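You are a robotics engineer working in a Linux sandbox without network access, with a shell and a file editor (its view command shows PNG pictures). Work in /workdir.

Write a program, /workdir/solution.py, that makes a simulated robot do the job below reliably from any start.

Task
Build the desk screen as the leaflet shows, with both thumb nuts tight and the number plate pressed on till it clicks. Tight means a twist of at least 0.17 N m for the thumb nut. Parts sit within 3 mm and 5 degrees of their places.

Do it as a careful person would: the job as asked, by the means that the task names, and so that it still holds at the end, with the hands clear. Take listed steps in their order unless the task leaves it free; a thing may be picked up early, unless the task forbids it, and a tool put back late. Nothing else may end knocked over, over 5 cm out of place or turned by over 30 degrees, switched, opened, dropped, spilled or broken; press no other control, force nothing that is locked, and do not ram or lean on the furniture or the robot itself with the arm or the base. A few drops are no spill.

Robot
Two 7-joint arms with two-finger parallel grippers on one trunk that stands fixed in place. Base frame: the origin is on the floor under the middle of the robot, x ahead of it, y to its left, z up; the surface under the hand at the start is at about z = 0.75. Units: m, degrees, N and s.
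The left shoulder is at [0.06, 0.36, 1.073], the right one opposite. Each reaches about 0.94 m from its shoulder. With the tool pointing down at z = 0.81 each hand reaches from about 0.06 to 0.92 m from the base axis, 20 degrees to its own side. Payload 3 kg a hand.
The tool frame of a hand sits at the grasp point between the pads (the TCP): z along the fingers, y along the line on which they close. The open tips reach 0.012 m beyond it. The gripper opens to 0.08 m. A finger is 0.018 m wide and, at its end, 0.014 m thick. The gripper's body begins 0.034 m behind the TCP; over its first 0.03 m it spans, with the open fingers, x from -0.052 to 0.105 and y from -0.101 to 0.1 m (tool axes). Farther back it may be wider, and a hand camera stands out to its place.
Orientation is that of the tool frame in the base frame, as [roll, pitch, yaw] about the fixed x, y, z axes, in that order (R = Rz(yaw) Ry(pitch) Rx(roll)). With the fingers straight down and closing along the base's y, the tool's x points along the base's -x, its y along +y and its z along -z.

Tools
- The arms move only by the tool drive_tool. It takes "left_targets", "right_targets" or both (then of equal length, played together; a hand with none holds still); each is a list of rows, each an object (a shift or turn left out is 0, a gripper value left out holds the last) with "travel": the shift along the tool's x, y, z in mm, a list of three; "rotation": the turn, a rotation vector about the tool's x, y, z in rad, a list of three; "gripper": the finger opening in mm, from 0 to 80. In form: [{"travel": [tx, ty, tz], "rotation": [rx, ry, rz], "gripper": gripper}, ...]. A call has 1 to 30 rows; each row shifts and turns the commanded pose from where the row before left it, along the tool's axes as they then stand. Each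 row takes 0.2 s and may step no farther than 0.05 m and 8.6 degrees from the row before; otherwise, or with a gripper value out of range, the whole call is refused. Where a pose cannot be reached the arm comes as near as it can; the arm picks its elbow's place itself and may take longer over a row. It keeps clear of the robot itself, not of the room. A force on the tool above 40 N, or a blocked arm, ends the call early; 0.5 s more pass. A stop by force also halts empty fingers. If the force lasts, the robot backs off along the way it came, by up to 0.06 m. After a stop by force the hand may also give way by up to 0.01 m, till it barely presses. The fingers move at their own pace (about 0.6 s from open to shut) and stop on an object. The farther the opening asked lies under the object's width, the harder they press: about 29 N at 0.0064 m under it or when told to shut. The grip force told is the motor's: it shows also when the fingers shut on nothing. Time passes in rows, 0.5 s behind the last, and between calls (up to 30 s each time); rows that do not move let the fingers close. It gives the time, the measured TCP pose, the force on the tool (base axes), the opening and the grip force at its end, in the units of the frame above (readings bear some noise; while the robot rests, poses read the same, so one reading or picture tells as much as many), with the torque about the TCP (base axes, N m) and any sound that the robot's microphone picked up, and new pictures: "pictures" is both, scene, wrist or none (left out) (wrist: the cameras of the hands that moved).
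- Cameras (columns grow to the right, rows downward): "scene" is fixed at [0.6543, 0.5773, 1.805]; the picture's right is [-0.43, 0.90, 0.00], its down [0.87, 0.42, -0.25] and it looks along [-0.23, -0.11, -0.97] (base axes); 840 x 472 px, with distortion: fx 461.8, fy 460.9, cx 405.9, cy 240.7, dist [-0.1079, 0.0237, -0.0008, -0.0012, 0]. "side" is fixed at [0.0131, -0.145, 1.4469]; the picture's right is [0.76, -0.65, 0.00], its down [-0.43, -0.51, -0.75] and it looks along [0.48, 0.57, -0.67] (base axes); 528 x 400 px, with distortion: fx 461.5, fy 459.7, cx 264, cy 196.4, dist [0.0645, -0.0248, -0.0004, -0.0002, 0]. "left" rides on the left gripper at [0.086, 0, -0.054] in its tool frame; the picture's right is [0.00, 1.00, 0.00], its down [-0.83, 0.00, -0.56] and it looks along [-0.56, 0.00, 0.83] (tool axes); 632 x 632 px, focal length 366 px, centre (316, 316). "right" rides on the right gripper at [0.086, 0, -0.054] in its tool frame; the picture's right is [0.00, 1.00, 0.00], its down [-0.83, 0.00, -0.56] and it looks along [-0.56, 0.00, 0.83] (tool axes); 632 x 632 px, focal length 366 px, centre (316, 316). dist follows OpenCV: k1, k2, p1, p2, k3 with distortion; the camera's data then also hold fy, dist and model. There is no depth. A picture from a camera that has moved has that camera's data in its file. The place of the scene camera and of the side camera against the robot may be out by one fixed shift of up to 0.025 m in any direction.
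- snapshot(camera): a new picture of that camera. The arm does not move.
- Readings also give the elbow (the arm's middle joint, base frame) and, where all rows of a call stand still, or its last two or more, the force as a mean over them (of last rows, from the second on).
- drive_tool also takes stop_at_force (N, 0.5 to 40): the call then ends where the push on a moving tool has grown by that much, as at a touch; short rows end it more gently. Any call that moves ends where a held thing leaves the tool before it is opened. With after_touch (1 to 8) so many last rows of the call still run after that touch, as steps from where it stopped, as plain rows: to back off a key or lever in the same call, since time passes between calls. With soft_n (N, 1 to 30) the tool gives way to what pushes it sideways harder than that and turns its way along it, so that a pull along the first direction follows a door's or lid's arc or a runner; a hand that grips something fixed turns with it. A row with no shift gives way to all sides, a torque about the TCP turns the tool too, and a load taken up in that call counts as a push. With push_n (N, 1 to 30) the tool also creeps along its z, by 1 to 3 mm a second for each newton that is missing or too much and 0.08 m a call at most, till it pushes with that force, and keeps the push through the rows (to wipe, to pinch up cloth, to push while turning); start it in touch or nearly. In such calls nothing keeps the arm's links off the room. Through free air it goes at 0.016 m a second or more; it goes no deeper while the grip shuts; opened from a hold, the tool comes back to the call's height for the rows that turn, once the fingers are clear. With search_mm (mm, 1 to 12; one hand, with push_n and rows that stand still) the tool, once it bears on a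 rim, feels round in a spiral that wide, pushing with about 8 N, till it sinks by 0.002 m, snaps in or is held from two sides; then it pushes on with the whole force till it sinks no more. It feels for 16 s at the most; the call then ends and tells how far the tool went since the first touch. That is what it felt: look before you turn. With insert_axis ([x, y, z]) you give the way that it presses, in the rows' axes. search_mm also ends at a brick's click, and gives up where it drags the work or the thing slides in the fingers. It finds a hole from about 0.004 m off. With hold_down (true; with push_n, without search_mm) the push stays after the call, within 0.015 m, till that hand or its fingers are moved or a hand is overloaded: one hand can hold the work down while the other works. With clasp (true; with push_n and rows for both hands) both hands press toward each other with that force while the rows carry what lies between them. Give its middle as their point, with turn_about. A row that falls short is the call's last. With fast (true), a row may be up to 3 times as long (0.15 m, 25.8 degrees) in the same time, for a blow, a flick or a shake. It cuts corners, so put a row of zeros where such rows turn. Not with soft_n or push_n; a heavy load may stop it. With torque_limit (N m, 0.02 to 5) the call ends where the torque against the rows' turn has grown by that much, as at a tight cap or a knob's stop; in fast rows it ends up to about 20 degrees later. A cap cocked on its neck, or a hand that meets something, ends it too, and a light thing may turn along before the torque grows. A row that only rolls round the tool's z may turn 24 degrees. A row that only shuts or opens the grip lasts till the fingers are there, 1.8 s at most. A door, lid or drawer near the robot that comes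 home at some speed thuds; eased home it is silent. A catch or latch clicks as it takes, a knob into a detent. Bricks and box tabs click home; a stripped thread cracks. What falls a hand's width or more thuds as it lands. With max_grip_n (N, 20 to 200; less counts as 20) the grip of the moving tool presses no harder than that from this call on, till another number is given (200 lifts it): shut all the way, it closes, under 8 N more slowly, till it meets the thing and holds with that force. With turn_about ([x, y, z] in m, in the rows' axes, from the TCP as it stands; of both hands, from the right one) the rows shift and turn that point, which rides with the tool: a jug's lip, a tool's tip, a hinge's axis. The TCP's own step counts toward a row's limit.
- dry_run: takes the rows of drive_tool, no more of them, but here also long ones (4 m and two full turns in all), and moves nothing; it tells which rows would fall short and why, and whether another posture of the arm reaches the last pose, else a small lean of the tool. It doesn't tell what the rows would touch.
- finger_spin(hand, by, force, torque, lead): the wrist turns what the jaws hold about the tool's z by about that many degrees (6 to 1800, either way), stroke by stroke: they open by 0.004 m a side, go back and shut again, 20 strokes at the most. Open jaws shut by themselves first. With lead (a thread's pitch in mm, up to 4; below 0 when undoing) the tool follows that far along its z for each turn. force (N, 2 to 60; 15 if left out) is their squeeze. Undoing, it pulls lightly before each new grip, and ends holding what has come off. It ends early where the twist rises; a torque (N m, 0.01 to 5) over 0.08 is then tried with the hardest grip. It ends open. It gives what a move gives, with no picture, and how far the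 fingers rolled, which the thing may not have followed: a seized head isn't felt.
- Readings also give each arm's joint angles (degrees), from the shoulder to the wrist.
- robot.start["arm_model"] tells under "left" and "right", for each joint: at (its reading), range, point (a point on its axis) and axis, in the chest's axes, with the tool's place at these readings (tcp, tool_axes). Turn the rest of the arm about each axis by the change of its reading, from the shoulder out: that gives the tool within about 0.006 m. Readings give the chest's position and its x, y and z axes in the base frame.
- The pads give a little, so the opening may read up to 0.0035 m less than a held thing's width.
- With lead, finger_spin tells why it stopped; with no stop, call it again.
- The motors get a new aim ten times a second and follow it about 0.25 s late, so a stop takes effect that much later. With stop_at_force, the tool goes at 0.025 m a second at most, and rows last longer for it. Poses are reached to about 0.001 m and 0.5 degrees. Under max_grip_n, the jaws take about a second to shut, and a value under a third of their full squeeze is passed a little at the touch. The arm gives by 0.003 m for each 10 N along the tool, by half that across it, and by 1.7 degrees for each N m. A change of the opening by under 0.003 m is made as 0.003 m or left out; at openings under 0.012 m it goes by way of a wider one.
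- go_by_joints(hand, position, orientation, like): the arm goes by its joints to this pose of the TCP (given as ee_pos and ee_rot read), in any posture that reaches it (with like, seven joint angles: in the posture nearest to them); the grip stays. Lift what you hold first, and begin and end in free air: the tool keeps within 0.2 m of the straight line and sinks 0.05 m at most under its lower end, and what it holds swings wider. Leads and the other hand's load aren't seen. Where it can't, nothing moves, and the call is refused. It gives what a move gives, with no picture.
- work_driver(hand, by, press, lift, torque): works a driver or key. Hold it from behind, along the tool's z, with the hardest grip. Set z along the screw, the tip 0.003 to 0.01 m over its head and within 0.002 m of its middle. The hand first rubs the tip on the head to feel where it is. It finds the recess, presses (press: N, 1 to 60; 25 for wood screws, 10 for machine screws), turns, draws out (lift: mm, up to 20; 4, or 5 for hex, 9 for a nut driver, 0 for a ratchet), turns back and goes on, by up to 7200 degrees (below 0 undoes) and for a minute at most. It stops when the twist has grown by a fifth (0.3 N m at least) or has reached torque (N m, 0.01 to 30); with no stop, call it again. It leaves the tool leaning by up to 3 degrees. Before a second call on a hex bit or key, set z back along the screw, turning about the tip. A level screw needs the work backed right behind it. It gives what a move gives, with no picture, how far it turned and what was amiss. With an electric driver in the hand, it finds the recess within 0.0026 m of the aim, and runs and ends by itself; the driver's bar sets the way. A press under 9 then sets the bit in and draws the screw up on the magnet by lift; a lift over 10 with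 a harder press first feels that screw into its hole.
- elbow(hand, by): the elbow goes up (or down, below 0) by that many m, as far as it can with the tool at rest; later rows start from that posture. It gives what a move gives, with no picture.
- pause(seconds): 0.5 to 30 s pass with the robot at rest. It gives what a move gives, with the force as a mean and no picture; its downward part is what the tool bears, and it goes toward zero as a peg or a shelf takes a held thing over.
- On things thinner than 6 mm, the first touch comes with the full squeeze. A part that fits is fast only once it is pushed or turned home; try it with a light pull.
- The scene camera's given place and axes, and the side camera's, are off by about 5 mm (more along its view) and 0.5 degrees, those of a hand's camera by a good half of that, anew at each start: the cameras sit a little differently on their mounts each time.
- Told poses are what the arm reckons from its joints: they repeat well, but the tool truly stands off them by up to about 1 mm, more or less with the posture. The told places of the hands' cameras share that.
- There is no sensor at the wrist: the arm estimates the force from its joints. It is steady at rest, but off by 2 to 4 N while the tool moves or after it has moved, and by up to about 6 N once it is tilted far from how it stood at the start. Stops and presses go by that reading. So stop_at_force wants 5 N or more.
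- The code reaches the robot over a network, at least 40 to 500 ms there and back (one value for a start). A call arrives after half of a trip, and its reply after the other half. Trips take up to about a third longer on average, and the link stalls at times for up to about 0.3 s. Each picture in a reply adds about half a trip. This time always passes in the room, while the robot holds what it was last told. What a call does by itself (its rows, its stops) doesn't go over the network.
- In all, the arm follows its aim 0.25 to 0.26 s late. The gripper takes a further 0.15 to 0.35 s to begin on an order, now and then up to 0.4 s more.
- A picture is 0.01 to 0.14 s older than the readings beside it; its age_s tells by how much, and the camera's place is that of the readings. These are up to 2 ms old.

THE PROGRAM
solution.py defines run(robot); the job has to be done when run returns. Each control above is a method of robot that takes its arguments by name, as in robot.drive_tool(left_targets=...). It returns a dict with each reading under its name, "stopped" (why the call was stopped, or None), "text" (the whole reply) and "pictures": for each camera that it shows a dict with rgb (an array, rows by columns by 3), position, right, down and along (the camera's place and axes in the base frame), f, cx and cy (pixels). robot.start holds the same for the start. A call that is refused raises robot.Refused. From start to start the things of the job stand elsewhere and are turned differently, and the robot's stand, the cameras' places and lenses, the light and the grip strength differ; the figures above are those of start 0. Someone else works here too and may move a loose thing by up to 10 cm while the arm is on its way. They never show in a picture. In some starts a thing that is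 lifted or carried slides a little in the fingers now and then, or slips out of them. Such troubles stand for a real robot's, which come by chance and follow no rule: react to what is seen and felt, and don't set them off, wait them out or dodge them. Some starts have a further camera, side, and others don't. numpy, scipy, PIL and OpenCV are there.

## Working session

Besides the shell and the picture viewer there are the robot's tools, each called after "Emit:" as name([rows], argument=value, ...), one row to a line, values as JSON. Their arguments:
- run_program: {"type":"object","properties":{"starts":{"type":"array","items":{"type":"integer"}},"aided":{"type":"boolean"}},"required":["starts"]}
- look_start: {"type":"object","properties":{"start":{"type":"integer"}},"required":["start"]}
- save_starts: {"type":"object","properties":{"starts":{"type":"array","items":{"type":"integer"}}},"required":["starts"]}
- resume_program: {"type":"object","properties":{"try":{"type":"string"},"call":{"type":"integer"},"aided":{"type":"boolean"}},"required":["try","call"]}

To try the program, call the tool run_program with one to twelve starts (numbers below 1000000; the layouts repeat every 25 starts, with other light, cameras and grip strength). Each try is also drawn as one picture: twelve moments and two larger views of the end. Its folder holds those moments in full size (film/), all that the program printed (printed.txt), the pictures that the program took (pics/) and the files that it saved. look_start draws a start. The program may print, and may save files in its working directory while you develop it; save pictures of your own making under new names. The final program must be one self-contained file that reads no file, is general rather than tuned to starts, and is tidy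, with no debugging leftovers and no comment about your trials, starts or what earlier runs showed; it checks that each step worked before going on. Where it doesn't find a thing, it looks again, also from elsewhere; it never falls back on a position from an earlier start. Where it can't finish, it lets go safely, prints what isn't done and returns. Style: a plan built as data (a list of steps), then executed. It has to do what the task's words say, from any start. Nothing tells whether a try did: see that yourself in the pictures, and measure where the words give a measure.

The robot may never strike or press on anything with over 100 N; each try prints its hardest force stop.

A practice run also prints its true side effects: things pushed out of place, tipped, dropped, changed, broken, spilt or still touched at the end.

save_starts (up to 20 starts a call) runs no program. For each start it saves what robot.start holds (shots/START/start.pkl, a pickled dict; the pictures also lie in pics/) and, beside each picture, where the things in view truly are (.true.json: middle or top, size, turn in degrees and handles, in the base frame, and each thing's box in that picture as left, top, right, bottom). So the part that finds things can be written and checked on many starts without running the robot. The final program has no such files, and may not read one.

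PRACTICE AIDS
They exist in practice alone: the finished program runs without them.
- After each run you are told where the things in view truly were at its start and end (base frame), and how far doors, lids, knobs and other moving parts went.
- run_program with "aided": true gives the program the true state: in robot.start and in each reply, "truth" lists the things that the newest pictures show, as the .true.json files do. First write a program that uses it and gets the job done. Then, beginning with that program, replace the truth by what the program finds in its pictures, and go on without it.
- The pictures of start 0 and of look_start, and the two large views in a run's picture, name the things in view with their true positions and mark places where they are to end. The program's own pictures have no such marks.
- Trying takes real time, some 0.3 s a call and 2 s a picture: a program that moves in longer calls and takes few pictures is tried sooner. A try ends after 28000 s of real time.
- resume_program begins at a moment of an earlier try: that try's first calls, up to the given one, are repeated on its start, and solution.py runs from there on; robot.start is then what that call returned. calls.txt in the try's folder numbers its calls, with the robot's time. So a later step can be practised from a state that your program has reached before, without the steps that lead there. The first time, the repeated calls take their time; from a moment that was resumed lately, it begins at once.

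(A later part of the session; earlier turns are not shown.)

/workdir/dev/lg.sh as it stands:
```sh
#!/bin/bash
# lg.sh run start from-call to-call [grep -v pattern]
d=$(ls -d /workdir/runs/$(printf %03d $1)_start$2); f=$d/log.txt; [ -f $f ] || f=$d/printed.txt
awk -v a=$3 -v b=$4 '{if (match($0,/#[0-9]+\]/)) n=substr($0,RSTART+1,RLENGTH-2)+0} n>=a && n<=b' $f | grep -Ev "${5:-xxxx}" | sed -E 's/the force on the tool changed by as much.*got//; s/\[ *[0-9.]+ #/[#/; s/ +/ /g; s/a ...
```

Emit:
run_program(starts=[2,3,5,6,7,9,10,11,12,13,14,25], aided=true)

```text
start 2: the program ran to its end; ended at 1020 s after 241 calls; force stops 0; side effects: none; picture: runs/018_start2/film.png
truly, at the start (base frame, m): screen foot middle [0.513, 0.467, 0.769], turned -19.0 degrees; grooved post middle [0.57, 0.147, 0.862], turned -100.0 degrees; grooved post middle [0.649, 0.133, 0.862], turned -10.0 degrees; pin board middle [0.503, 0.8, 0.804], turned 13.0 degrees; joining rail middle [0.526, 0.698, 0.782], turned 13.0 degrees; frosted pane middle [0.515, 0.746, 0.787], turned 13.0 degrees; top rail middle [0.523, 0.053, 0.777], turned -10.0 degrees; thumb nut middle [0.512, 0.103, 0.779], turned -100.0 degrees; thumb nut middle [0.601, 0.087, 0.78], turned -100.0 degrees; number plate middle [0.457, 0.166, 0.792], turned -10.0 degrees; fittings board middle [0.533, 0.107, 0.761], turned -100.0 degrees; light switch rocker middle [0.934, 0.1, 1.193], turned to 7.0 degrees (shut -7.0, open 7.0)
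truly, at the end (base frame, m): screen foot middle [0.513, 0.467, 0.769], turned -19.0 degrees; grooved post middle [0.371, 0.515, 0.87], turned -20.0 degrees; grooved post middle [0.655, 0.419, 0.87], turned 160.0 degrees; pin board middle [0.513, 0.467, 0.838], turned -19.0 degrees; joining rail middle [0.513, 0.467, 0.893], turned -19.0 degrees; frosted pane middle [0.513, 0.467, 0.927], turned -19.0 degrees; top rail middle [0.514, 0.466, 0.963], turned -19.0 degrees; thumb nut middle [0.659, 0.417, 0.975], turned 80.0 degrees; thumb nut middle [0.368, 0.516, 0.975], turned 7.0 degrees; number plate middle [0.514, 0.466, 0.988], turned -19.0 degrees
truly, parts that move: light switch rocker turns from -7 (shut) to 7 (open) degrees: 7 at the start, 7 to 7 on the way, 7 at the end
While trying to slide the pin board into the grooves: the pin board is not to be seen in its place
The desk screen is built.

start 3: the program ran to its end; ended at 1212 s after 276 calls; force stops 0; side effects: none; picture: runs/018_start3/film.png
truly, at the start (base frame, m): screen foot middle [0.452, 0.082, 0.769], turned 107.0 degrees; grooved post middle [0.637, -0.226, 0.862], turned -98.0 degrees; grooved post middle [0.716, -0.237, 0.862], turned -8.0 degrees; pin board middle [0.521, 0.463, 0.804], turned 17.0 degrees; joining rail middle [0.551, 0.362, 0.782], turned 17.0 degrees; frosted pane middle [0.536, 0.41, 0.787], turned 17.0 degrees; top rail middle [0.593, -0.32, 0.777], turned -8.0 degrees; thumb nut middle [0.58, -0.271, 0.779], turned -98.0 degrees; thumb nut middle [0.669, -0.284, 0.78], turned -98.0 degrees; number plate middle [0.523, -0.209, 0.792], turned -8.0 degrees; fittings board middle [0.601, -0.266, 0.761], turned -98.0 degrees;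 panel stand middle [0.535, 0.415, 0.761], turned -73.0 degrees; screen leaflet middle [0.825, 0.33, 0.883], turned -90.0 degrees
truly, at the end (base frame, m): screen foot middle [0.451, 0.083, 0.769], turned 120.0 degrees; grooved post middle [0.377, 0.214, 0.87], turned -62.0 degrees; grooved post middle [0.525, -0.047, 0.87], turned 119.0 degrees; pin board middle [0.451, 0.083, 0.838], turned -60.0 degrees; joining rail middle [0.451, 0.083, 0.893], turned -60.0 degrees; frosted pane middle [0.451, 0.083, 0.927], turned -60.0 degrees; top rail middle [0.45, 0.084, 0.963], turned 120.0 degrees; thumb nut middle [0.527, -0.05, 0.975], turned 148.0 degrees; thumb nut middle [0.375, 0.217, 0.975], turned 90.0 degrees; number plate middle [0.45, 0.084, 0.988], turned -61.0 degrees; panel stand middle [0.535, 0.415, 0.761], turned -73.0 degrees
truly, parts that move: light switch rocker turns from -7 (shut) to 7 (open) degrees: 7 at the start, 7 to 7 on the way, 7 at the end
While trying to slide the joining rail onto the pin board: the joining rail slipped out of the fingers
While trying to screw the second thumb nut tight: the second post is not where it was
The desk screen is built.

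start 5: the program ran to its end; ended at 944 s after 230 calls; force stops 0; side effects: none; picture: runs/018_start5/film.png
truly, at the start (base frame, m): screen foot middle [0.563, 0.325, 0.769], turned 174.0 degrees; grooved post middle [0.481, 0.147, 0.862], turned -83.0 degrees; grooved post middle [0.56, 0.156, 0.862], turned 7.0 degrees; pin board middle [0.485, 0.653, 0.804], turned -22.0 degrees; joining rail middle [0.446, 0.555, 0.782], turned -22.0 degrees; frosted pane middle [0.465, 0.602, 0.787], turned -22.0 degrees; top rail middle [0.462, 0.044, 0.777], turned 7.0 degrees; thumb nut middle [0.437, 0.088, 0.779], turned -83.0 degrees; thumb nut middle [0.526, 0.098, 0.78], turned -83.0 degrees; number plate middle [0.366, 0.134, 0.792], turned 7.0 degrees; panel stand middle [0.467, 0.607, 0.761], turned -112.0 degrees; light switch rocker middle [0.885, 0.1, 1.193], turned to 7.0 degrees (shut -7.0, open 7.0); fittings board middle [0.456, 0.098, 0.761], turned -83.0 degrees
truly, at the end (base frame, m): screen foot middle [0.563, 0.325, 0.769], turned 174.0 degrees; grooved post middle [0.414, 0.34, 0.869], turned -6.0 degrees; grooved post middle [0.712, 0.311, 0.869], turned 174.0 degrees; pin board middle [0.563, 0.326, 0.838], turned -6.0 degrees; joining rail middle [0.563, 0.326, 0.893], turned -6.0 degrees; frosted pane middle [0.563, 0.326, 0.927], turned -6.0 degrees; top rail middle [0.563, 0.326, 0.963], turned -6.0 degrees; thumb nut middle [0.716, 0.31, 0.975], turned 100.0 degrees; thumb nut middle [0.41, 0.34, 0.975], turned -17.0 degrees; number plate middle [0.563, 0.326, 0.988], turned -6.0 degrees; panel stand middle [0.467, 0.607, 0.761], turned -112.0 degrees
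truly, parts that move: light switch rocker turns from -7 (shut) to 7 (open) degrees: 7 at the start, 7 to 7 on the way, 7 at the end
The desk screen is built.

start 6: the program ran to its end; ended at 1021 s after 240 calls; force stops 1, the hardest at 40 N; side effects: none; picture: runs/018_start6/film.png
truly, at the start (base frame, m): screen foot middle [0.554, 0.376, 0.769], turned -168.0 degrees; grooved post middle [0.529, 0.179, 0.862], turned -101.0 degrees; grooved post middle [0.607, 0.163, 0.862], turned -11.0 degrees; pin board middle [0.445, 0.729, 0.804], turned -1.0 degrees; joining rail middle [0.443, 0.624, 0.782], turned -1.0 degrees; frosted pane middle [0.444, 0.674, 0.787], turned -1.0 degrees; top rail middle [0.479, 0.087, 0.777], turned -11.0 degrees; thumb nut middle [0.469, 0.137, 0.779], turned -101.0 degrees; thumb nut middle [0.557, 0.119, 0.78], turned -101.0 degrees; number plate middle [0.416, 0.201, 0.792], turned -11.0 degrees; light switch rocker middle [0.885, 0.15, 1.193], turned to 7.0 degrees (shut -7.0, open 7.0); fittings board middle [0.49, 0.141, 0.761], turned -101.0 degrees; panel stand middle [0.444, 0.679, 0.761], turned -91.0 degrees
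truly, at the end (base frame, m): screen foot middle [0.554, 0.375, 0.769], turned -168.0 degrees; grooved post middle [0.407, 0.345, 0.869], turned 11.0 degrees; grooved post middle [0.701, 0.405, 0.869], turned -170.0 degrees; pin board middle [0.554, 0.375, 0.838], turned 12.0 degrees; joining rail middle [0.554, 0.375, 0.893], turned 12.0 degrees; frosted pane middle [0.554, 0.375, 0.927], turned 12.0 degrees; top rail middle [0.555, 0.376, 0.963], turned 12.0 degrees; thumb nut middle [0.705, 0.406, 0.975], turned 89.0 degrees; thumb nut middle [0.403, 0.344, 0.975], turned -15.0 degrees; number plate middle [0.555, 0.376, 0.988], turned 12.0 degrees; panel stand middle [0.444, 0.679, 0.761], turned -91.0 degrees
truly, parts that move: light switch rocker turns from -7 (shut) to 7 (open) degrees: 7 at the start, 7 to 7 on the way, 7 at the end
The desk screen is built.

start 7: the program ran to its end; ended at 1114 s after 273 calls; force stops 0; side effects: none; picture: runs/018_start7/film.png
truly, at the start (base frame, m): screen foot middle [0.516, 0.427, 0.769], turned 35.0 degrees; grooved post middle [0.537, 0.148, 0.862], turned -74.0 degrees; grooved post middle [0.614, 0.17, 0.862], turned 16.0 degrees; pin board middle [0.488, 0.797, 0.804], turned 24.0 degrees; joining rail middle [0.53, 0.701, 0.782], turned 24.0 degrees; frosted pane middle [0.51, 0.747, 0.787], turned 24.0 degrees; top rail middle [0.535, 0.044, 0.777], turned 16.0 degrees; thumb nut middle [0.503, 0.083, 0.779], turned -74.0 degrees; thumb nut middle [0.59, 0.108, 0.78], turned -74.0 degrees; number plate middle [0.426, 0.117, 0.792], turned 16.0 degrees; fittings board middle [0.52, 0.097, 0.761], turned -74.0 degrees; panel stand middle [0.508, 0.752, 0.761], turned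 -66.0 degrees
truly, at the end (base frame, m): screen foot middle [0.516, 0.427, 0.769], turned 35.0 degrees; grooved post middle [0.393, 0.341, 0.87], turned 34.0 degrees; grooved post middle [0.638, 0.514, 0.87], turned -146.0 degrees; pin board middle [0.515, 0.427, 0.838], turned 35.0 degrees; joining rail middle [0.515, 0.427, 0.893], turned 35.0 degrees; frosted pane middle [0.515, 0.427, 0.927], turned 35.0 degrees; top rail middle [0.516, 0.427, 0.963], turned 35.0 degrees; thumb nut middle [0.641, 0.516, 0.975], turned 120.0 degrees; thumb nut middle [0.39, 0.338, 0.975], turned -17.0 degrees; number plate middle [0.516, 0.427, 0.988], turned 35.0 degrees
truly, parts that move: light switch rocker turns from -7 (shut) to 7 (open) degrees: 7 at the start, 7 to 7 on the way, 7 at the end
The desk screen is built.

start 9: the program ran to its end; ended at 363 s after 99 calls; force stops 2, the hardest at 42 N; side effects: none; picture: runs/018_start9/film.png
truly, at the start (base frame, m): screen foot middle [0.747, -0.042, 0.769], turned -32.0 degrees; grooved post middle [0.597, -0.111, 0.862], turned -140.0 degrees; grooved post middle [0.648, -0.172, 0.862], turned -50.0 degrees; pin board middle [0.879, 0.25, 0.804], turned -25.0 degrees; joining rail middle [0.834, 0.155, 0.782], turned -25.0 degrees; frosted pane middle [0.856, 0.201, 0.787], turned -25.0 degrees; top rail middle [0.501, -0.152, 0.777], turned -50.0 degrees; thumb nut middle [0.524, -0.107, 0.779], turned -140.0 degrees; thumb nut middle [0.582, -0.175, 0.78], turned -140.0 degrees; number plate middle [0.523, -0.023, 0.792], turned -50.0 degrees; fittings board middle [0.543, -0.117, 0.761], turned -140.0 degrees; light switch rocker middle [0.802, -0.449, 1.193], turned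 to 7.0 degrees (shut -7.0, open 7.0); panel stand middle [0.858, 0.205, 0.761], turned -115.0 degrees
truly, at the end (base frame, m): screen foot middle [0.704, -0.045, 0.769], turned -55.0 degrees; grooved post middle [0.79, -0.168, 0.869], turned 125.0 degrees; grooved post middle [0.648, -0.172, 0.862], turned -50.0 degrees; pin board middle [0.879, 0.25, 0.804], turned -25.0 degrees; joining rail middle [0.834, 0.155, 0.782], turned -25.0 degrees; frosted pane middle [0.856, 0.201, 0.787], turned -25.0 degrees; top rail middle [0.501, -0.152, 0.777], turned -50.0 degrees; thumb nut middle [0.524, -0.107, 0.779], turned -140.0 degrees; thumb nut middle [0.582, -0.175, 0.78], turned -140.0 degrees; number plate middle [0.523, -0.023, 0.792], turned -50.0 degrees
truly, parts that move: light switch rocker turns from -7 (shut) to 7 (open) degrees: 7 at the start, 7 to 7 on the way, 7 at the end
While trying to bring the foot within reach: the right arm cannot reach its aim
While trying to bring the foot within reach: the foot slipped out of the fingers
While trying to stand the first post in its socket: the first post is not where it was
While trying to stand the first post in its socket: the first post is not where it was
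While trying to stand the first post in its socket: the first post is not where it was
While trying to stand the first post in its socket: the first post slipped out of the fingers
While trying to stand the first post in its socket: the right arm was stopped: stopped in row 5 (right hand): the force on the tool passed its limit at 41 N (the readings are from after the stop); the commanded pose is now the measured one
While trying to stand the first post in its socket: the right arm was stopped: stopped in row 9 (right hand): the force on the tool passed its limit at 42 N (the readings are from after the stop); the commanded pose is now the measured one
Not done: stand the first post in its socket; stand the second post in its socket; slide the pin board into the grooves; slide the joining rail onto the pin board; slide the frosted pane into the joining rail; lay the top rail over the studs; screw the first thumb nut tight; screw the second thumb nut tight; press the number plate on till it clicks

start 10: the program ran to its end; ended at 1082 s after 242 calls; force stops 0; side effects: none; picture: runs/018_start10/film.png
truly, at the start (base frame, m): screen foot middle [0.478, 0.067, 0.769], turned 24.0 degrees; grooved post middle [0.621, -0.15, 0.862], turned -91.0 degrees; grooved post middle [0.701, -0.151, 0.862], turned -1.0 degrees; pin board middle [0.438, 0.452, 0.804], turned 6.0 degrees; joining rail middle [0.448, 0.348, 0.782], turned 6.0 degrees; frosted pane middle [0.443, 0.397, 0.787], turned 6.0 degrees; top rail middle [0.59, -0.25, 0.777], turned -1.0 degrees; thumb nut middle [0.57, -0.202, 0.779], turned -91.0 degrees; thumb nut middle [0.66, -0.204, 0.78], turned -91.0 degrees; number plate middle [0.506, -0.149, 0.792], turned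 -1.0 degrees; fittings board middle [0.59, -0.195, 0.761], turned -91.0 degrees; screen leaflet middle [0.775, 0.38, 0.883], turned -90.0 degrees; light switch rocker middle [0.885, -0.2, 1.193], turned to 7.0 degrees (shut -7.0, open 7.0); panel stand middle [0.443, 0.402, 0.761], turned -84.0 degrees
truly, at the end (base frame, m): screen foot middle [0.478, 0.067, 0.769], turned 24.0 degrees; grooved post middle [0.615, 0.128, 0.869], turned -157.0 degrees; grooved post middle [0.341, 0.007, 0.869], turned 23.0 degrees; pin board middle [0.478, 0.067, 0.838], turned 24.0 degrees; joining rail middle [0.478, 0.067, 0.893], turned 24.0 degrees; frosted pane middle [0.478, 0.067, 0.927], turned 24.0 degrees; top rail middle [0.478, 0.067, 0.963], turned 24.0 degrees; thumb nut middle [0.337, 0.005, 0.975], turned 126.0 degrees; thumb nut middle [0.619, 0.13, 0.975], turned -165.0 degrees; number plate middle [0.478, 0.067, 0.988], turned 24.0 degrees; panel stand middle [0.443, 0.402, 0.761], turned -84.0 degrees
truly, parts that move: light switch rocker turns from -7 (shut) to 7 (open) degrees: 7 at the start, 7 to 7 on the way, 7 at the end
The desk screen is built.

start 11: the program ran to its end; ended at 1007 s after 238 calls; force stops 0; side effects: none; picture: runs/018_start11/film.png
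truly, at the start (base frame, m): screen foot middle [0.557, 0.086, 0.769], turned 156.0 degrees; grooved post middle [0.663, -0.161, 0.862], turned -110.0 degrees; grooved post middle [0.738, -0.189, 0.862], turned -20.0 degrees; pin board middle [0.554, 0.479, 0.804], turned -9.0 degrees; joining rail middle [0.537, 0.375, 0.782], turned -9.0 degrees; frosted pane middle [0.545, 0.424, 0.787], turned -9.0 degrees; top rail middle [0.601, -0.245, 0.777], turned -20.0 degrees; thumb nut middle [0.598, -0.194, 0.779], turned -110.0 degrees; thumb nut middle [0.683, -0.225, 0.78], turned -110.0 degrees; number plate middle [0.555, -0.122, 0.792], turned -20.0 degrees; fittings board middle [0.62, -0.193, 0.761], turned -110.0 degrees; screen leaflet middle [0.862, 0.381, 0.883], turned -87.0 degrees; panel stand middle [0.546, 0.429, 0.761], turned -99.0 degrees
truly, at the end (base frame, m): screen foot middle [0.557, 0.086, 0.769], turned 156.0 degrees; grooved post middle [0.693, 0.025, 0.869], turned 155.0 degrees; grooved post middle [0.42, 0.148, 0.869], turned -26.0 degrees; pin board middle [0.557, 0.086, 0.838], turned -24.0 degrees; joining rail middle [0.557, 0.086, 0.893], turned -24.0 degrees; frosted pane middle [0.557, 0.087, 0.927], turned -24.0 degrees; top rail middle [0.557, 0.086, 0.963], turned -24.0 degrees; thumb nut middle [0.416, 0.15, 0.975], turned 126.0 degrees; thumb nut middle [0.697, 0.023, 0.975], turned 149.0 degrees; number plate middle [0.557, 0.086, 0.988], turned -24.0 degrees; panel stand middle [0.546, 0.43, 0.761], turned -99.0 degrees
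The desk screen is built.

start 12: the program ran to its end; ended at 1033 s after 244 calls; force stops 0; side effects: none; picture: runs/018_start12/film.png
truly, at the start (base frame, m): screen foot middle [0.527, 0.071, 0.769], turned 134.0 degrees; grooved post middle [0.588, -0.196, 0.862], turned -80.0 degrees; grooved post middle [0.667, -0.182, 0.862], turned 10.0 degrees; pin board middle [0.534, 0.417, 0.804], turned -16.0 degrees; joining rail middle [0.504, 0.317, 0.782], turned -16.0 degrees; frosted pane middle [0.518, 0.365, 0.787], turned -16.0 degrees; top rail middle [0.576, -0.299, 0.777], turned 10.0 degrees; thumb nut middle [0.548, -0.256, 0.779], turned -80.0 degrees; thumb nut middle [0.637, -0.241, 0.78], turned -80.0 degrees; number plate middle [0.475, -0.215, 0.792], turned 10.0 degrees; fittings board middle [0.566, -0.245, 0.761], turned -80.0 degrees; screen leaflet middle [0.825, 0.33, 0.883], turned -90.0 degrees; panel stand middle [0.52, 0.369, 0.761], turned -106.0 degrees
truly, at the end (base frame, m): screen foot middle [0.527, 0.071, 0.769], turned 134.0 degrees; grooved post middle [0.422, 0.178, 0.869], turned -46.0 degrees; grooved post middle [0.632, -0.037, 0.869], turned 133.0 degrees; pin board middle [0.527, 0.071, 0.838], turned -46.0 degrees; joining rail middle [0.527, 0.071, 0.893], turned -46.0 degrees; frosted pane middle [0.527, 0.071, 0.927], turned -46.0 degrees; top rail middle [0.528, 0.07, 0.963], turned -45.0 degrees; thumb nut middle [0.635, -0.039, 0.975], turned 172.0 degrees; thumb nut middle [0.419, 0.181, 0.975], turned 93.0 degrees; number plate middle [0.528, 0.07, 0.988], turned -46.0 degrees; panel stand middle [0.52, 0.369, 0.761], turned -106.0 degrees
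truly, parts that move: light switch rocker turns from -7 (shut) to 7 (open) degrees: 7 at the start, 7 to 7 on the way, 7 at the end
The desk screen is built.

start 13: the program ran to its end; ended at 1092 s after 238 calls; force stops 0; side effects: none; picture: runs/018_start13/film.png
truly, at the start (base frame, m): screen foot middle [0.558, 0.399, 0.769], turned 4.0 degrees; grooved post middle [0.557, 0.197, 0.862], turned -96.0 degrees; grooved post middle [0.636, 0.188, 0.862], turned -6.0 degrees; pin board middle [0.478, 0.789, 0.804], turned 7.0 degrees; joining rail middle [0.491, 0.685, 0.782], turned 7.0 degrees; frosted pane middle [0.485, 0.735, 0.787], turned 7.0 degrees; top rail middle [0.516, 0.1, 0.777], turned -6.0 degrees; thumb nut middle [0.501, 0.149, 0.779], turned -96.0 degrees; thumb nut middle [0.591, 0.14, 0.78], turned -96.0 degrees; number plate middle [0.442, 0.209, 0.792], turned -6.0 degrees; panel stand middle [0.484, 0.74, 0.761], turned -83.0 degrees; fittings board middle [0.522, 0.155, 0.761], turned -96.0 degrees
truly, at the end (base frame, m): screen foot middle [0.558, 0.399, 0.769], turned 4.0 degrees; grooved post middle [0.408, 0.388, 0.87], turned 3.0 degrees; grooved post middle [0.708, 0.409, 0.87], turned -177.0 degrees; pin board middle [0.558, 0.399, 0.838], turned 4.0 degrees; joining rail middle [0.558, 0.399, 0.893], turned 4.0 degrees; frosted pane middle [0.558, 0.399, 0.927], turned 4.0 degrees; top rail middle [0.557, 0.399, 0.963], turned 4.0 degrees; thumb nut middle [0.712, 0.409, 0.976], turned 102.0 degrees; thumb nut middle [0.404, 0.387, 0.975], turned -16.0 degrees; number plate middle [0.557, 0.399, 0.988], turned 4.0 degrees
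truly, parts that move: light switch rocker turns from -7 (shut) to 7 (open) degrees: 7 at the start, 7 to 7 on the way, 7 at the end
The desk screen is built.

start 14: the program ran to its end; ended at 1335 s after 314 calls; force stops 0; side effects: none; picture: runs/018_start14/film.png
truly, at the start (base frame, m): screen foot middle [0.461, 0.028, 0.769], turned 173.0 degrees; grooved post middle [0.594, -0.154, 0.862], turned -104.0 degrees; grooved post middle [0.671, -0.173, 0.862], turned -14.0 degrees; pin board middle [0.465, 0.375, 0.804], turned -17.0 degrees; joining rail middle [0.435, 0.275, 0.782], turned -17.0 degrees; frosted pane middle [0.45, 0.323, 0.787], turned -17.0 degrees; top rail middle [0.54, -0.243, 0.777], turned -14.0 degrees; thumb nut middle [0.532, -0.193, 0.779], turned -104.0 degrees; thumb nut middle [0.62, -0.215, 0.78], turned -104.0 degrees; number plate middle [0.482, -0.126, 0.792], turned -14.0 degrees; fittings board middle [0.554, -0.19, 0.761], turned -104.0 degrees; panel stand middle [0.451, 0.327, 0.761], turned -107.0 degrees; light switch rocker middle [0.885, -0.2, 1.193], turned to 7.0 degrees (shut -7.0, open 7.0); screen leaflet middle [0.743, 0.346, 0.883], turned -90.0 degrees
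truly, at the end (base frame, m): screen foot middle [0.461, 0.028, 0.769], turned 173.0 degrees; grooved post middle [0.61, 0.01, 0.869], turned 172.0 degrees; grooved post middle [0.312, 0.047, 0.869], turned -8.0 degrees; pin board middle [0.462, 0.029, 0.838], turned -7.0 degrees; joining rail middle [0.461, 0.029, 0.893], turned -7.0 degrees; frosted pane middle [0.462, 0.028, 0.927], turned -7.0 degrees; top rail middle [0.461, 0.028, 0.963], turned -7.0 degrees; thumb nut middle [0.308, 0.048, 0.975], turned -71.0 degrees; thumb nut middle [0.614, 0.009, 0.975], turned 166.0 degrees; number plate middle [0.461, 0.028, 0.988], turned -7.0 degrees; panel stand middle [0.451, 0.327, 0.761], turned -107.0 degrees
truly, parts that move: light switch rocker turns from -7 (shut) to 7 (open) degrees: 7 at the start, 7 to 7 on the way, 7 at the end
While trying to slide the pin board into the grooves: the pin board is not to be seen in the fingers
While trying to screw the second thumb nut tight: the second thumb nut sat askew in the fingers
While trying to screw the second thumb nut tight: the second thumb nut sat askew in the fingers
The desk screen is built.

start 25: the program ran to its end; ended at 1056 s after 258 calls; force stops 0; side effects: none; picture: runs/018_start25/film.png
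truly, at the start (base frame, m): screen foot middle [0.499, 0.481, 0.769], turned 60.0 degrees; grooved post middle [0.501, 0.201, 0.862], turned -93.0 degrees; grooved post middle [0.581, 0.198, 0.862], turned -3.0 degrees; pin board middle [0.453, 0.842, 0.804], turned 11.0 degrees; joining rail middle [0.473, 0.739, 0.782], turned 11.0 degrees; frosted pane middle [0.464, 0.788, 0.787], turned 11.0 degrees; top rail middle [0.466, 0.103, 0.777], turned -3.0 degrees; thumb nut middle [0.448, 0.151, 0.779], turned -93.0 degrees; thumb nut middle [0.538, 0.146, 0.78], turned -93.0 degrees; number plate middle [0.386, 0.207, 0.792], turned -3.0 degrees; fittings board middle [0.469, 0.158, 0.761], turned -93.0 degrees
truly, at the end (base frame, m): screen foot middle [0.499, 0.481, 0.769], turned 60.0 degrees; grooved post middle [0.425, 0.35, 0.869], turned 59.0 degrees; grooved post middle [0.573, 0.611, 0.869], turned -120.0 degrees; pin board middle [0.499, 0.481, 0.838], turned 61.0 degrees; joining rail middle [0.499, 0.481, 0.893], turned 61.0 degrees; frosted pane middle [0.499, 0.481, 0.927], turned 61.0 degrees; top rail middle [0.499, 0.481, 0.963], turned 61.0 degrees; thumb nut middle [0.423, 0.347, 0.975], turned -20.0 degrees; thumb nut middle [0.575, 0.615, 0.975], turned -47.0 degrees; number plate middle [0.499, 0.481, 0.988], turned 60.0 degrees
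While trying to lay the top rail over the studs: the top rail is not where it was
The desk screen is built.
```

```bash
cd /workdir; W=230 dev/lg.sh 18 9 10 99 "weigh|locate .* q0\.[0-3].* t0\.0|^While" | grep -vE "settle" | cut -c1-190 | head -90
```

```text
[#14] calibrated right [-1.35 -0.46 -2.55 0.01 0.01 0.02]
[#15] locate foot [9] q0.88 moved [ 0.08 2.11 -0.35 0.01 -0.01 0.05] [747.06 -40.81 749.49] y-31.57 t0.00
[#16] truth screen leaflet [1135. 39. 883.] -135.0 0
[#17] locate foot [10] q0.88 moved [-0.71 -0.36 0.47 -0.01 0.01 0.03] [746.26 -40.75 749.96] y-31.55 t0.01
[#18] feel False miss [-0.06 0.21 -0.09 -0.16 -0.25 0.17] F [-2. -2. 2.4] T [0.19, -0.2, 0.12] q [22 61 4 67 -5 52 58]
[#19] grip 0 36.0 36.1 [-11.4 -7.5 8.2]
[#20] truth screen foot [706. -43. 769.] -53.0 0
[#20] truth grooved post [ 587. -119. 862.] -140.0 8
[#21] TROUBLE Trouble the right arm cannot reach its aim
[#22] TEXT stopped in row 4 (right hand): ('r', ([700. , -41.5, 794.7]), ([-6.1, -1. , -2.3]))
[#22] truth screen foot [702. -45. 769.] -56.0 0
[#22] feel True miss [ -3.8 -1.7 -139.2 -0.32 0.63 -1.1 ] F [-6.1 -1. -2.3] T [-0.37, 0.17, -0.03] q [27 50 0 84 0 46 82]
[#23] TEXT stopped in row 5 (right hand): the held thing left the tool; the commanded pose is now the measured one ('r', ([700.4, -41.2, 840. ]), ([-1.4, -0.5, -1.3]))
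[#23] TROUBLE Trouble the foot slipped out of the fingers
[#24] grip 50.0 50.4 0.0 [-2. 0.2 -0.8]
[#25] feel False miss [-0.3 -0.6 0.1 -0.06 0.08 -0. ] F [ 0.3 -0.8 0.1] T [0.17, 0.12, 0.17] q [27 37 -1 84 0 58 82]
[#27] locate foot [11] q0.87 moved [ 4.54 0.33 0.03 0.01 -0. 0.23] [703.47 -44.92 750.03] y-55.17 t0.01
[#27] locate foot [11] q0.87 moved [ 0.09 0.97 0.01 0.01 -0. 0.38] [703.47 -44.89 750.01] y-55.16 t0.01
[#27] locate foot [11] q0.45 moved [ 0.01 1.14 0.17 0. -0. 0.32] [675.57 -68.73 750.17] y-55.23 t0.00
[#27] locate foot [11] q0.44 moved [-5.71 0.02 0.21 0.01 0. 0.38] [707.41 -50.65 750.21] y-55.16 t0.01
[#27] STEP bring the foot within reach True 2
[#27] TRANSFER first post right 33 place [150. -0. 12.] grip [ 0. 0. 186.] 0
[#29] locate foot [12] q0.72 moved [-1.03 0.7 -0.2 -0.01 0.01 0.06] [703.45 -43.67 749.83] y-55.11 t0.01
[#30] TROUBLE Trouble the first post is not where it was
[#31] locate first post [14] q0.43 moved [-1.21 -2.61 0.06 -0.33 0.15 -1.09] [ 594.88 -107.27 754.06] y-140.96 t0.36
[#31] locate first post [14] q0.23 moved [-2.15 -2.59 -0.14 -0.04 0.12 1.74] [ 540.75 -184.09 771.86] y-51.16 t0.13
[#31] locate first post [14] q0.30 moved [ 4.33 1.57 0.04 0.01 0.1 -1.32] [ 507.34 -127.8 772.04] y53.36 t0.10
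[#31] TRANSFER first post right 32 place [150. -0. 12.] grip [ 0. 0. 186.] 0
[#33] locate foot [15] q0.76 moved [ 0.08 0.22 -0.19 0. 0.01 -0.15] [703.67 -43.61 749.65] y-55.27 t0.01
[#34] TROUBLE Trouble the first post is not where it was
[#35] locate first post [17] q0.46 moved [ 2.53 0.13 0.16 -0.15 -0.17 0.71] [ 594.11 -111.9 754.16] y-139.14 t0.23
[#35] locate first post [17] q0.28 moved [-4.39 -0.3 0.05 -0.08 0.27 -0.28] [ 543.88 -136.5 772.05] y128.59 t0.28
[#35] TRANSFER first post right 33 place [150. -0. 12.] grip [ 0. 0. 186.] 0
[#37] locate foot [18] q0.78 moved [-0. 0.23 0.35 -0.01 -0.02 0.04] [703.86 -43.48 749.99] y-55.22 t0.01
[#39] locate first post [19] q0.21 moved [-0.15 1.1 -0.32 0.2 0.26 -0.61] [ 594.94 -112.63 753.84] y-139.75 t0.10
[#39] locate first post [19] q0.22 moved [-0.2 0.72 0.87 0.01 0.1 -1.45] [ 594.74 -112.31 753.87] y-140.58 t0.10
[#39] TROUBLE Trouble the first post is not where it was
[#40] locate first post [20] q0.40 moved [ 1.39 2.79 -0.02 0.02 0.05 -0.57] [ 596.78 -113.02 753.98] y-140.47 t0.06
[#40] locate first post [20] q0.29 moved [-3.67 -1.82 -0.03 -0.05 -0.17 2.46] [ 560.45 -208.07 771.97] y-50.44 t0.17
[#40] locate first post [20] q0.20 moved [-0.51 0.84 -0.02 0.13 0.12 -3.09] [ 641.78 -200.81 771.98] y125.78 t0.17
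[#40] TRANSFER first post right 32 place [150. -0. 12.] grip [ 0. 0. 186.] 0
[#42] locate foot [21] q0.74 moved [ 0.34 0.02 -0.11 0.01 0. -0.09] [704.07 -43.75 749.88] y-55.31 t0.00
[#43] locate first post [22] q0.36 moved [ 1.44 -2.05 0.28 -0.09 -0.12 0.87] [ 594.36 -112.36 754.26] y-139.60 t0.10
[#43] locate first post [22] q0.35 moved [ 1.88 -1.92 0.23 -0.02 -0.14 -0.41] [ 594.1 -112.74 754.23] y-140.89 t0.14
[#43] locate first post [22] q0.41 moved [ 1.22 -2. -0.71 -0.04 -0.05 -0.16] [ 594.55 -112.32 754.29] y-139.13 t0.07
[#43] locate first post [22] q0.36 moved [ 1.97 -1.88 -0.67 -0.02 -0.16 1.1 ] [ 594.07 -112.76 754.33] y-140.87 t0.16
[#43] locate first post [22] q0.34 moved [ 1.77 -1.83 1.11 0.02 -0.1 -0.47] [ 594.25 -112.74 754.11] y-140.94 t0.10
[#44] locate first post [23] q0.21 moved [ 0.42 -0.31 -0.06 0.09 -0.03 -2. ] [ 594.03 -112.36 754.23] y-141.14 t0.10
[#46] feel False miss [ 0.42 -0.59 0.11 0.14 -0.08 0.23] F [0.3 1.4 0.4] T [-0.06, -0.16, 0.25] q [ 10 17 16 118 -6 46 -12]
[#47] grip 0 21.1 36.4 [ 0.3 -0.5 0.2]
[#48] truth grooved post [ 586. -120. 886.] -140.0 8
[#48] feel False miss [-0.48 -0.29 -0.69 0.14 -0.08 -0.27] F [-0.5 -1.9 -4.3] T [0.41, -0.12, 0.17] q [ 10 14 16 117 -5 49 -12]
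[#49] truth grooved post [ 587. -119. 907.] -140.0 8
[#50] truth grooved post [ 785. -159. 908.] 125.0 7
[#50] locate first post HELD [24] q0.47 moved [ 1.46 0.09 0.4 -0.26 -0.79 -0.12] [ 4.45 0.77 185.77] y0.11 t179.17
[#50] locate first post HELD [24] q0.11 moved [ 3.08 -0.05 -0.84 0.05 1.57 0. ] [ 42.81 -0.12 187.09] y-0.00 t165.57
[#50] locate first post HELD [24] q0.13 moved [ 3.31 -0.09 0.24 -0.02 0.46 0.07] [ 33.81 0.17 188.4 ] y-0.07 t168.46
[#50] locate first post HELD [24] q0.39 moved [ 2.19 -0.13 1.37 -0.13 2.66 0.1 ] [ 12.49 0.57 190.46] y-0.10 t174.66
[#50] locate first post HELD [24] q0.50 moved [ 4.04 -0.02 3.53 -0.19 1.32 0.01] [ 5.86 0.64 189.11] y-0.01 t177.31
[#50] locate first post HELD [24] q0.44 moved [ 2.42 -0.08 3.79 -0.19 -0.29 0. ] [ -3.19 0.7 189.44] y-0.01 t179.66
[#50] locate first post HELD [24] q0.31 moved [ 2.89 -0.04 5.92 -0.16 0.51 -0.17] [-17.91 0.54 186.93] y0.17 t175.49
[#50] locate first post HELD [24] q0.19 moved [ 6.34 0.09 1.38 -0.16 0.71 -0.33] [-28.39 0.43 190.63] y0.33 t171.28
[#50] locate first post HELD [24] q0.30 moved [ 5.47 0.07 -1.4 0.02 -0.22 -0.28] [-39.51 -0.12 191.89] y0.29 t168.22
[#50] locate first post HELD [24] q0.23 moved [ 5.2 0.13 -0.27 -0.05 0.53 0.1 ] [-54.71 0.02 187.32] y-0.10 t163.47
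[#50] locate first post HELD [24] q0.05 moved [ 0.86 -0.06 1.7 0.02 1.65 0.04] [ 39.99 0. 178.24] y-0.04 t165.65
[#50] locate first post HELD [24] q0.07 moved [ 2.03 -0.09 2.43 0.02 1.02 0.11] [ 30.42 0.03 179.82] y-0.12 t169.02
[#50] locate first post HELD [24] q0.23 moved [ 1.11 0.06 1.66 -0.19 1.73 -0.18] [ 14.69 0.52 183.07] y0.18 t173.73
[#50] locate first post HELD [24] q0.47 moved [ 4.7 -0.03 -2.77 -0.18 1.6 -0.06] [ 6.05 0.6 188.4 ] y0.07 t177.59
[#50] locate first post HELD [24] q0.44 moved [ 6.27 0.01 -0.54 -0.23 0.63 -0.19] [ -2.36 0.72 186.74] y0.19 t179.33
[#50] locate first post HELD [24] q0.33 moved [ 4.57 -0. -0.58 -0.26 -1.06 -0.2 ] [-11.57 0.86 186.93] y0.19 t177.05
[#50] locate first post HELD [24] q0.20 moved [ 3.17 -0.06 -0.15 -0.12 -1.33 -0.1 ] [-25.05 0.44 185.68] y0.10 t173.33
[#50] locate first post HELD [24] q0.24 moved [ 0.3 -0.02 -0.88 0.17 0.35 -0.05] [-46.3 -0.53 182.87] y0.05 t167.65
[#50] locate first post HELD [24] q0.23 moved [-0.05 0.07 0.15 0.19 0.31 -0.15] [-58.88 -0.7 178.64] y0.15 t163.69
[#50] locate first post HELD [24] q0.04 moved [ 1.58 -0.03 0.2 0.03 1.88 -0.01] [ 40.57 -0.05 172.67] y0.01 t165.88
[#50] locate first post HELD [24] q0.05 moved [ 2.68 0.02 -0.73 -0.05 2.02 -0.07] [ 28.72 0.12 176.33] y0.07 t170.02
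[#50] locate first post HELD [24] q0.13 moved [ 1.85 0.02 -0.41 -0.2 1.63 -0.08] [ 16.18 0.58 178.02] y0.09 t173.63
[#50] locate first post HELD [24] q0.15 moved [ 5.24 -0.02 -0.84 -0.2 0.99 0.01] [ 8.62 0.65 179.38] y-0.01 t176.98
[#50] locate first post HELD [24] q0.23 moved [ 5.76 -0. -1.38 -0.23 -0.18 -0.04] [ -0.24 0.71 180.59] y0.04 t179.71
[#50] locate first post HELD [24] q0.17 moved [ 7.12 -0. 1.41 -0.21 0.81 0.04] [-14.87 0.66 177.69] y-0.04 t175.18
[#50] locate first post HELD [24] q0.18 moved [ 4.99 -0. 1.39 -0.08 0.05 -0.03] [-27.51 0.25 176.75] y0.03 t171.95
[#50] locate first post HELD [24] q0.22 moved [3.07 0.05 1.48 0.12 0.12 0. ] [-42.33 -0.43 174.34] y-0.00 t167.88
[#50] locate first post HELD [24] q0.17 moved [ 0.93 0.09 1.83 0.26 1.65 -0.05] [-61.4 -0.91 168.91] y0.05 t162.35
[#50] locate first post HELD [24] q0.07 moved [ 1.18 -0.07 -3.58 0.08 0.59 0.07] [ 51.93 -0.21 189.54] y-0.07 t164.59
[#50] locate first post HELD [24] q0.13 moved [ 4.4 0.12 -3.1 -0.01 0.1 -0.23] [ 43.75 -0.08 191.25] y0.24 t168.10
[#50] locate first post HELD [24] q0.24 moved [ 5.12 0.16 -3.33 -0.17 1.99 -0.12] [ 25.14 0.43 194.92] y0.12 t173.98
[#50] locate first post HELD [24] q0.35 moved [ 0.22 -0.01 -3.69 -0.15 0.96 0.07] [ 10.62 0.54 196.6 ] y-0.07 t176.95
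[#50] locate first post HELD [24] q0.51 moved [ 3.83 0.11 -1.96 -0.26 0.1 -0.19] [ 3.91 0.77 195.18] y0.19 t179.72
[#50] locate first post HELD [24] q0.49 moved [ 4.84 0.16 -0.79 -0.24 -0.86 -0.5 ] [ -4.88 0.71 194.01] y0.50 t176.85
[#50] locate first post HELD [24] q0.33 moved [ 4.73 0.1 0.1 -0.26 -0.18 -0.32] [-20.19 0.82 192.09] y0.32 t172.17
[#50] locate first post HELD [24] q0.25 moved [ 0.87 0.13 -1.5 -0.1 -1.24 -0.24] [-33.62 0.24 191.66] y0.24 t169.24
```

```bash
cd /workdir; grep -B5 -A5 "passed its limit" runs/018_start6/log.txt | sed -E 's/ +/ /g' | cut -c1-260
```

```text
[ 334.7 #103] settle [-0.14 -0.43 -0.48 -0.23 -0.01 -0.78]
[ 336.1 #104] truth joining rail [554. 375. 958.] 12.0 0
[ 336.1 #104] feel False miss [-0.27 0.18 0.17 -0.01 0.06 0.08] F [ 1.3 -1. -0.8] T [0.16, 0.48, 0.16] q [ 34 0 -36 136 0 44 10]
[ 336.9 #105] locate foot [41] q0.80 moved [-0.55 -0.78 -0.43 0.3 -0.07 0. ] [553.57 374.98 750.33] y11.53 t0.30
[ 336.9 #105] locate joining rail HELD [41] q0.67 moved [ 0. 0. -0.34 -0. -0.18 0. ] [ 0.08 0. 14.21] y180.00 t179.88
[ 340.6 #106] TEXT stops so far: 1, the hardest at 40 N | stopped in row 8 (left hand): the force on the tool passed its limit at 40 N (the readings are from after the stop); the commanded pose is now the measured one ('l', array([553.9, 376.5, 897.9]), array(
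[ 340.6 #106] truth joining rail [554. 375. 893.] 12.0 0
[ 340.6 #106] feel True miss [-0.17 0.18 4.77 -0.01 0.06 0.08] F [ 1.9 -1.8 -0.2] T [0.27, 0.3, -0.1] q [ 36 9 -38 138 10 35 3]
[ 341.4 #107] TEXT stops so far: 1, the hardest at 40 N ('l', array([553.9, 376.4, 898. ]), array([ 1.8, -1.8, 0. ]))
[ 341.4 #107] locate foot [42] q0.76 moved [-0.69 -0.9 -0.34 0.17 -0.07 -0.07] [553.46 374.83 750.41] y11.45 t0.18
[ 341.4 #107] locate joining rail HELD [42] q0.75 moved [-0.11 0. 0.62 0. 0.09 0. ] [ 0.21 0. 13.59] y180.00 t179.97
```

```bash
cd /workdir; f() { grep -n TROUBLE runs/018_start$1/log.txt | cut -c1-120; }; for s in 2 3 14 25; do echo == $s; f $s; done; grep -h "dbg] height" runs/018*/log.txt | awk '{k=$3; v[k]=v[k]" "$5} END{for(k in v) print k, v[k]}'; grep -h "dbg] nut height [0-9]" runs/018*/log.txt | awk '{printf "%.1f ", $4}'; echo; grep -B6 -A3 "TROUBLE" runs/018_start2/log.txt | sed -E 's/ +/ /g' | cut -c1-170; echo;  grep -B6 -A4 "TROUBLE" runs/018_start25/log.txt | sed -E 's/ +/ /g' | cut -c1-170; echo; grep -B5  "TROUBLE.*second post" runs/018_start3/log.txt | sed -E 's/ +/ /g' | cut -c1-170
```

```text
== 2
182:[ 233.5 #79] TROUBLE Trouble the pin board is not to be seen in its place
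== 3
117:[ 348.6 #104] TROUBLE Trouble the joining rail slipped out of the fingers
452:[ 880.4 #225] TROUBLE Trouble the second post is not where it was
== 14
346:[ 281.9 #86] TROUBLE Trouble the pin board is not to be seen in the fingers
856:[ 894.8 #227] TROUBLE Trouble the second thumb nut sat askew in the fingers
1057:[ 992.7 #254] TROUBLE Trouble the second thumb nut sat askew in the fingers
== 25
181:[ 460.4 #154] TROUBLE Trouble the top rail is not where it was
frosted  0.88 0.86 0.77 0.71 0.74 0.58 0.92 0.75 0.78 0.78 0.86
number  0.86 0.78 0.81 0.8 0.62 0.6 0.86 0.75 0.77 0.72 0.69
pin  0.88 0.84 0.8 0.87 0.77 0.22 0.62 0.86 0.82 0.86 0.78 0.81
joining  0.94 0.87 0.85 0.93 0.77 0.65 0.89 0.81 0.82 0.85 0.92
top  0.93 0.96 0.87 0.92 0.97 0.78 0.88 0.91 0.89 0.92 0.9
6.6 6.9 7.1 7.0 6.2 6.0 6.0 6.2 6.9 10.5 12.5 7.6 6.0 6.1 6.7 6.7 7.4 6.8 7.4 6.6 6.5 5.6 10.2 9.8 10.0 7.0 6.0 
[ 224.5 #76] locate pin board HELD [30] q0.27 moved [-2.15 -0. -0.38 -0. -1.6 -0. ] [10.58 0. 75.03] y180.00 t169.52
[ 224.5 #76] locate pin board HELD [30] q0.21 moved [-1.38 -0. -0.28 -0. -2.04 -0. ] [14.94 0. 73.82] y180.00 t165.96
[ 224.5 #76] LOWERED pin board [-0.84 -0.01 1.35 -0.2 0.38 0.1 ] [ 1.1 -1.1 -2.1]
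[ 230.8 #77] grip 26 25.9 0.0 [-0.6 -1.3 -1.3]
[ 233.5 #79] locate foot [31] q0.69 moved [-0.35 0.85 -0.06 -0.04 -0.02 0.18] [513.12 467.53 750.03] y-18.56 t0.05
[dbg] height pin board 0.22 [0. 1.5 1. 0. 0. 0. ]
[ 233.5 #79] TROUBLE Trouble the pin board is not to be seen in its place
While trying to slide the pin board into the grooves: the pin board is not to be seen in its place
[ 251.1 #83] locate foot [32] q0.85 moved [-0.69 -0.05 0.05 0.02 0.09 0.07] [512.51 466.78 750.13] y-18.67 t0.09
[dbg] height pin board 0.62 [0. 0. 0. 0. 0. 0.]

[ 424.2 #146] STEP slide the frosted pane into the joining rail True 0
[ 424.2 #146] TRANSFER top rail left 45 place [ 0. 0. 208.] grip [ 0. 0. 13.5] 0
[ 437.9 #149] locate first post [51] q0.71 moved [-0.92 -0.5 -0.1 -0.14 -0.02 0.11] [425.29 350.32 762.86] y60.61 t0.08
[ 442.7 #150] locate second post [52] q0.72 moved [ 0.37 0.06 -0.29 0.08 -0.05 -0.67] [573.75 611.66 761.9 ] y-118.39 t0.08
[ 452.1 #152] locate top rail [53] q0.87 moved [-0.08 -0.23 0. 0.01 -0. -0.03] [466.28 102.54 772.23] y-2.61 t0.00
[ 460.4 #154] locate top rail [54] q0.26 moved [ 0.57 0.19 -0.77 0. -0. 0.01] [466.86 102.7 771.46] y-2.60 t0.00
[ 460.4 #154] TROUBLE Trouble the top rail is not where it was
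While trying to lay the top rail over the studs: the top rail is not where it was
[ 462.0 #155] feel False miss [ 0.1 0. -0.3 0.1 -0. 0. ] F [ 1. 1.4 -0.7] T [0.04, 0.12, 0.03] q [ 10 18 20 140 -16 24 41]
[ 467.9 #156] weigh fittings board 55 q0.92 [468.82 157.46 750.48] y-2.55 t0.00
[ 467.9 #156] locate top rail [55] q0.89 moved [-0.01 -0.03 0.39 -0. -0. -0.03] [466.36 102.49 772.39] y-2.58 t0.00

[ 880.4 #225] locate second post [79] q0.45 moved [ 0.03 -0.81 0.02 -0.3 -0.02 0.95] [526.07 -46.28 761.46] y120.13 t0.14
[ 880.4 #225] locate second post [79] q0.45 moved [ 0.08 -0.77 0.21 0.08 -0.13 0.84] [526. -46.26 761.47] y120.02 t0.15
[ 880.4 #225] locate second post [79] q0.45 moved [ 0.04 -0.77 -0.79 0.07 -0.13 -0.62] [526.02 -46.27 761.47] y120.06 t0.15
[ 880.4 #225] locate second post [79] q0.44 moved [ 0.07 -0.87 -0.79 0.05 -0.12 2.36] [526.11 -46.23 761.47] y120.04 t0.13
[ 880.4 #225] locate second post [79] q0.45 moved [ 0.07 -0.73 1.21 0.09 -0.13 0.85] [525.98 -46.28 761.47] y120.03 t0.16
[ 880.4 #225] TROUBLE Trouble the second post is not where it was
```

```bash
cd /workdir; for s in 2 14; do echo == $s; grep -E "locate pin board HELD" runs/018_start$s/log.txt | awk '{k=$0; sub(/.*HELD \[/,"",k); sub(/\].*/,"",k); if(!(k in s)){s[k]=1; print}}' | sed -E 's/ +/ /g' | cut -c1-150; done;  grep -E "locate second thumb nut HELD" runs/018_start14/log.txt | awk '{k=$0; sub(/.*HELD \[/,"",k); sub(/\].*/,"",k); if(!(k in s)){s[k]=1; print}}' | sed -E 's/ +/ /g' | cut -c1-150; grep "truth thumb" runs/018_start14/log.txt | tail -12 | cut -c1-80 | tr '\n' ';'
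```

```text
== 2
[ 205.6 #68] locate pin board HELD [27] q0.61 moved [ 0.37 0. 0.25 0. -0.07 -0. ] [-0.03 0. 83.98] y-180.00 t179.93
[ 208.7 #70] locate pin board HELD [28] q0.73 moved [-0.03 0. 0.46 0. -0.03 -0. ] [-0.04 0. 83.52] y-180.00 t179.90
[ 215.3 #74] locate pin board HELD [29] q0.72 moved [ 0.1 0. -0.1 0. 0.18 0. ] [ 0.13 0. 83.62] y-180.00 t179.91
[ 224.5 #76] locate pin board HELD [30] q0.24 moved [-0.61 0. 3.56 0. -0.1 -0. ] [ 0.59 0. 80.06] y-180.00 t179.99
== 14
[ 281.9 #86] locate pin board HELD [36] q0.25 moved [-0.05 0. 0.03 0. 0.2 -0. ] [ 1.64 0. 84.07] y-180.00 t179.80
[ 317.2 #92] locate pin board HELD [39] q0.53 moved [ 0.31 0. -0.25 0. 0.24 -0. ] [ 1.34 0. 84.34] y-180.00 t179.76
[ 329.7 #94] locate pin board HELD [40] q0.65 moved [ 0.55 0. 0.07 0. -0. -0. ] [ 0.79 0. 84.28] y-180.00 t179.76
[ 339.3 #99] locate pin board HELD [41] q0.62 moved [-0.23 0. 0.04 0. 0.01 -0. ] [ 1.03 0. 84.24] y-180.00 t179.75
[ 348.8 #101] locate pin board HELD [42] q0.77 moved [ 0.23 0. -0.57 0. 0.08 -0. ] [ 0.91 0. 84.81] y-180.00 t179.67
[ 874.6 #221] locate second thumb nut HELD [80] q0.39 moved [-0.26 0.07 -0.26 -0.02 -0.47 -0. ] [ 0.12 0.06 16.65] y-180.00 t179.53
[ 961.7 #244] locate second thumb nut HELD [85] q0.48 moved [-1.79 -0.02 0.59 0.05 -0.04 0. ] [ 1.71 -0.01 15.31] y180.00 t179.94
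[ 972.7 #248] locate second thumb nut HELD [86] q0.43 moved [ 0.47 -0.05 -0.12 0.02 0.17 0. ] [ 1.29 -0.05 15.43] y180.00 t179.85
[1057.1 #270] locate second thumb nut HELD [91] q0.45 moved [-0.65 -0.03 -0.15 0.03 -1.19 0. ] [ 0.41 -0.02 16.84] y180.00 t178.81
[1068.1 #274] locate second thumb nut HELD [92] q0.53 moved [ 3.03 0.02 -2.08 0. -0.78 -0. ] [ 0.61 -0.01 16.17] y180.00 t176.10
[ 886.8 #223] truth thumb nut [ 535. -193.  822.] -104.0 5;[ 889.3 #224] truth thumb nut [ 535. -193.  802.] -104.0 5;[ 891.8 #225] truth thumb nut [ 535. -193.  780.] -104.0 5;[ 967.7 #245] truth thumb nut [310.  50. 987.] -47.0 0;[ 968.9 #246] truth thumb nut [311.  49. 984.] -47.0 1;[ 970.9 #247] truth thumb nut [ 310.   50. 1004.] -47.0 1;[ 983.2 #249] truth thumb nut [ 536. -192.  835.] -104.0 8;[ 984.8 #250] truth thumb nut [ 536. -193.  825.] -104.0 8;[1068.1 #274] truth thumb nut [ 311.   52. 1001.] -49.0 3;[1079.9 #277] truth thumb nut [310.  48. 981.] 41.0 0;[1131.5 #278] truth thumb nut [308.  48. 979.] 41.0 0;[1239.2 #280] truth thumb nut [308.  48. 975.] -70.0 0;
```

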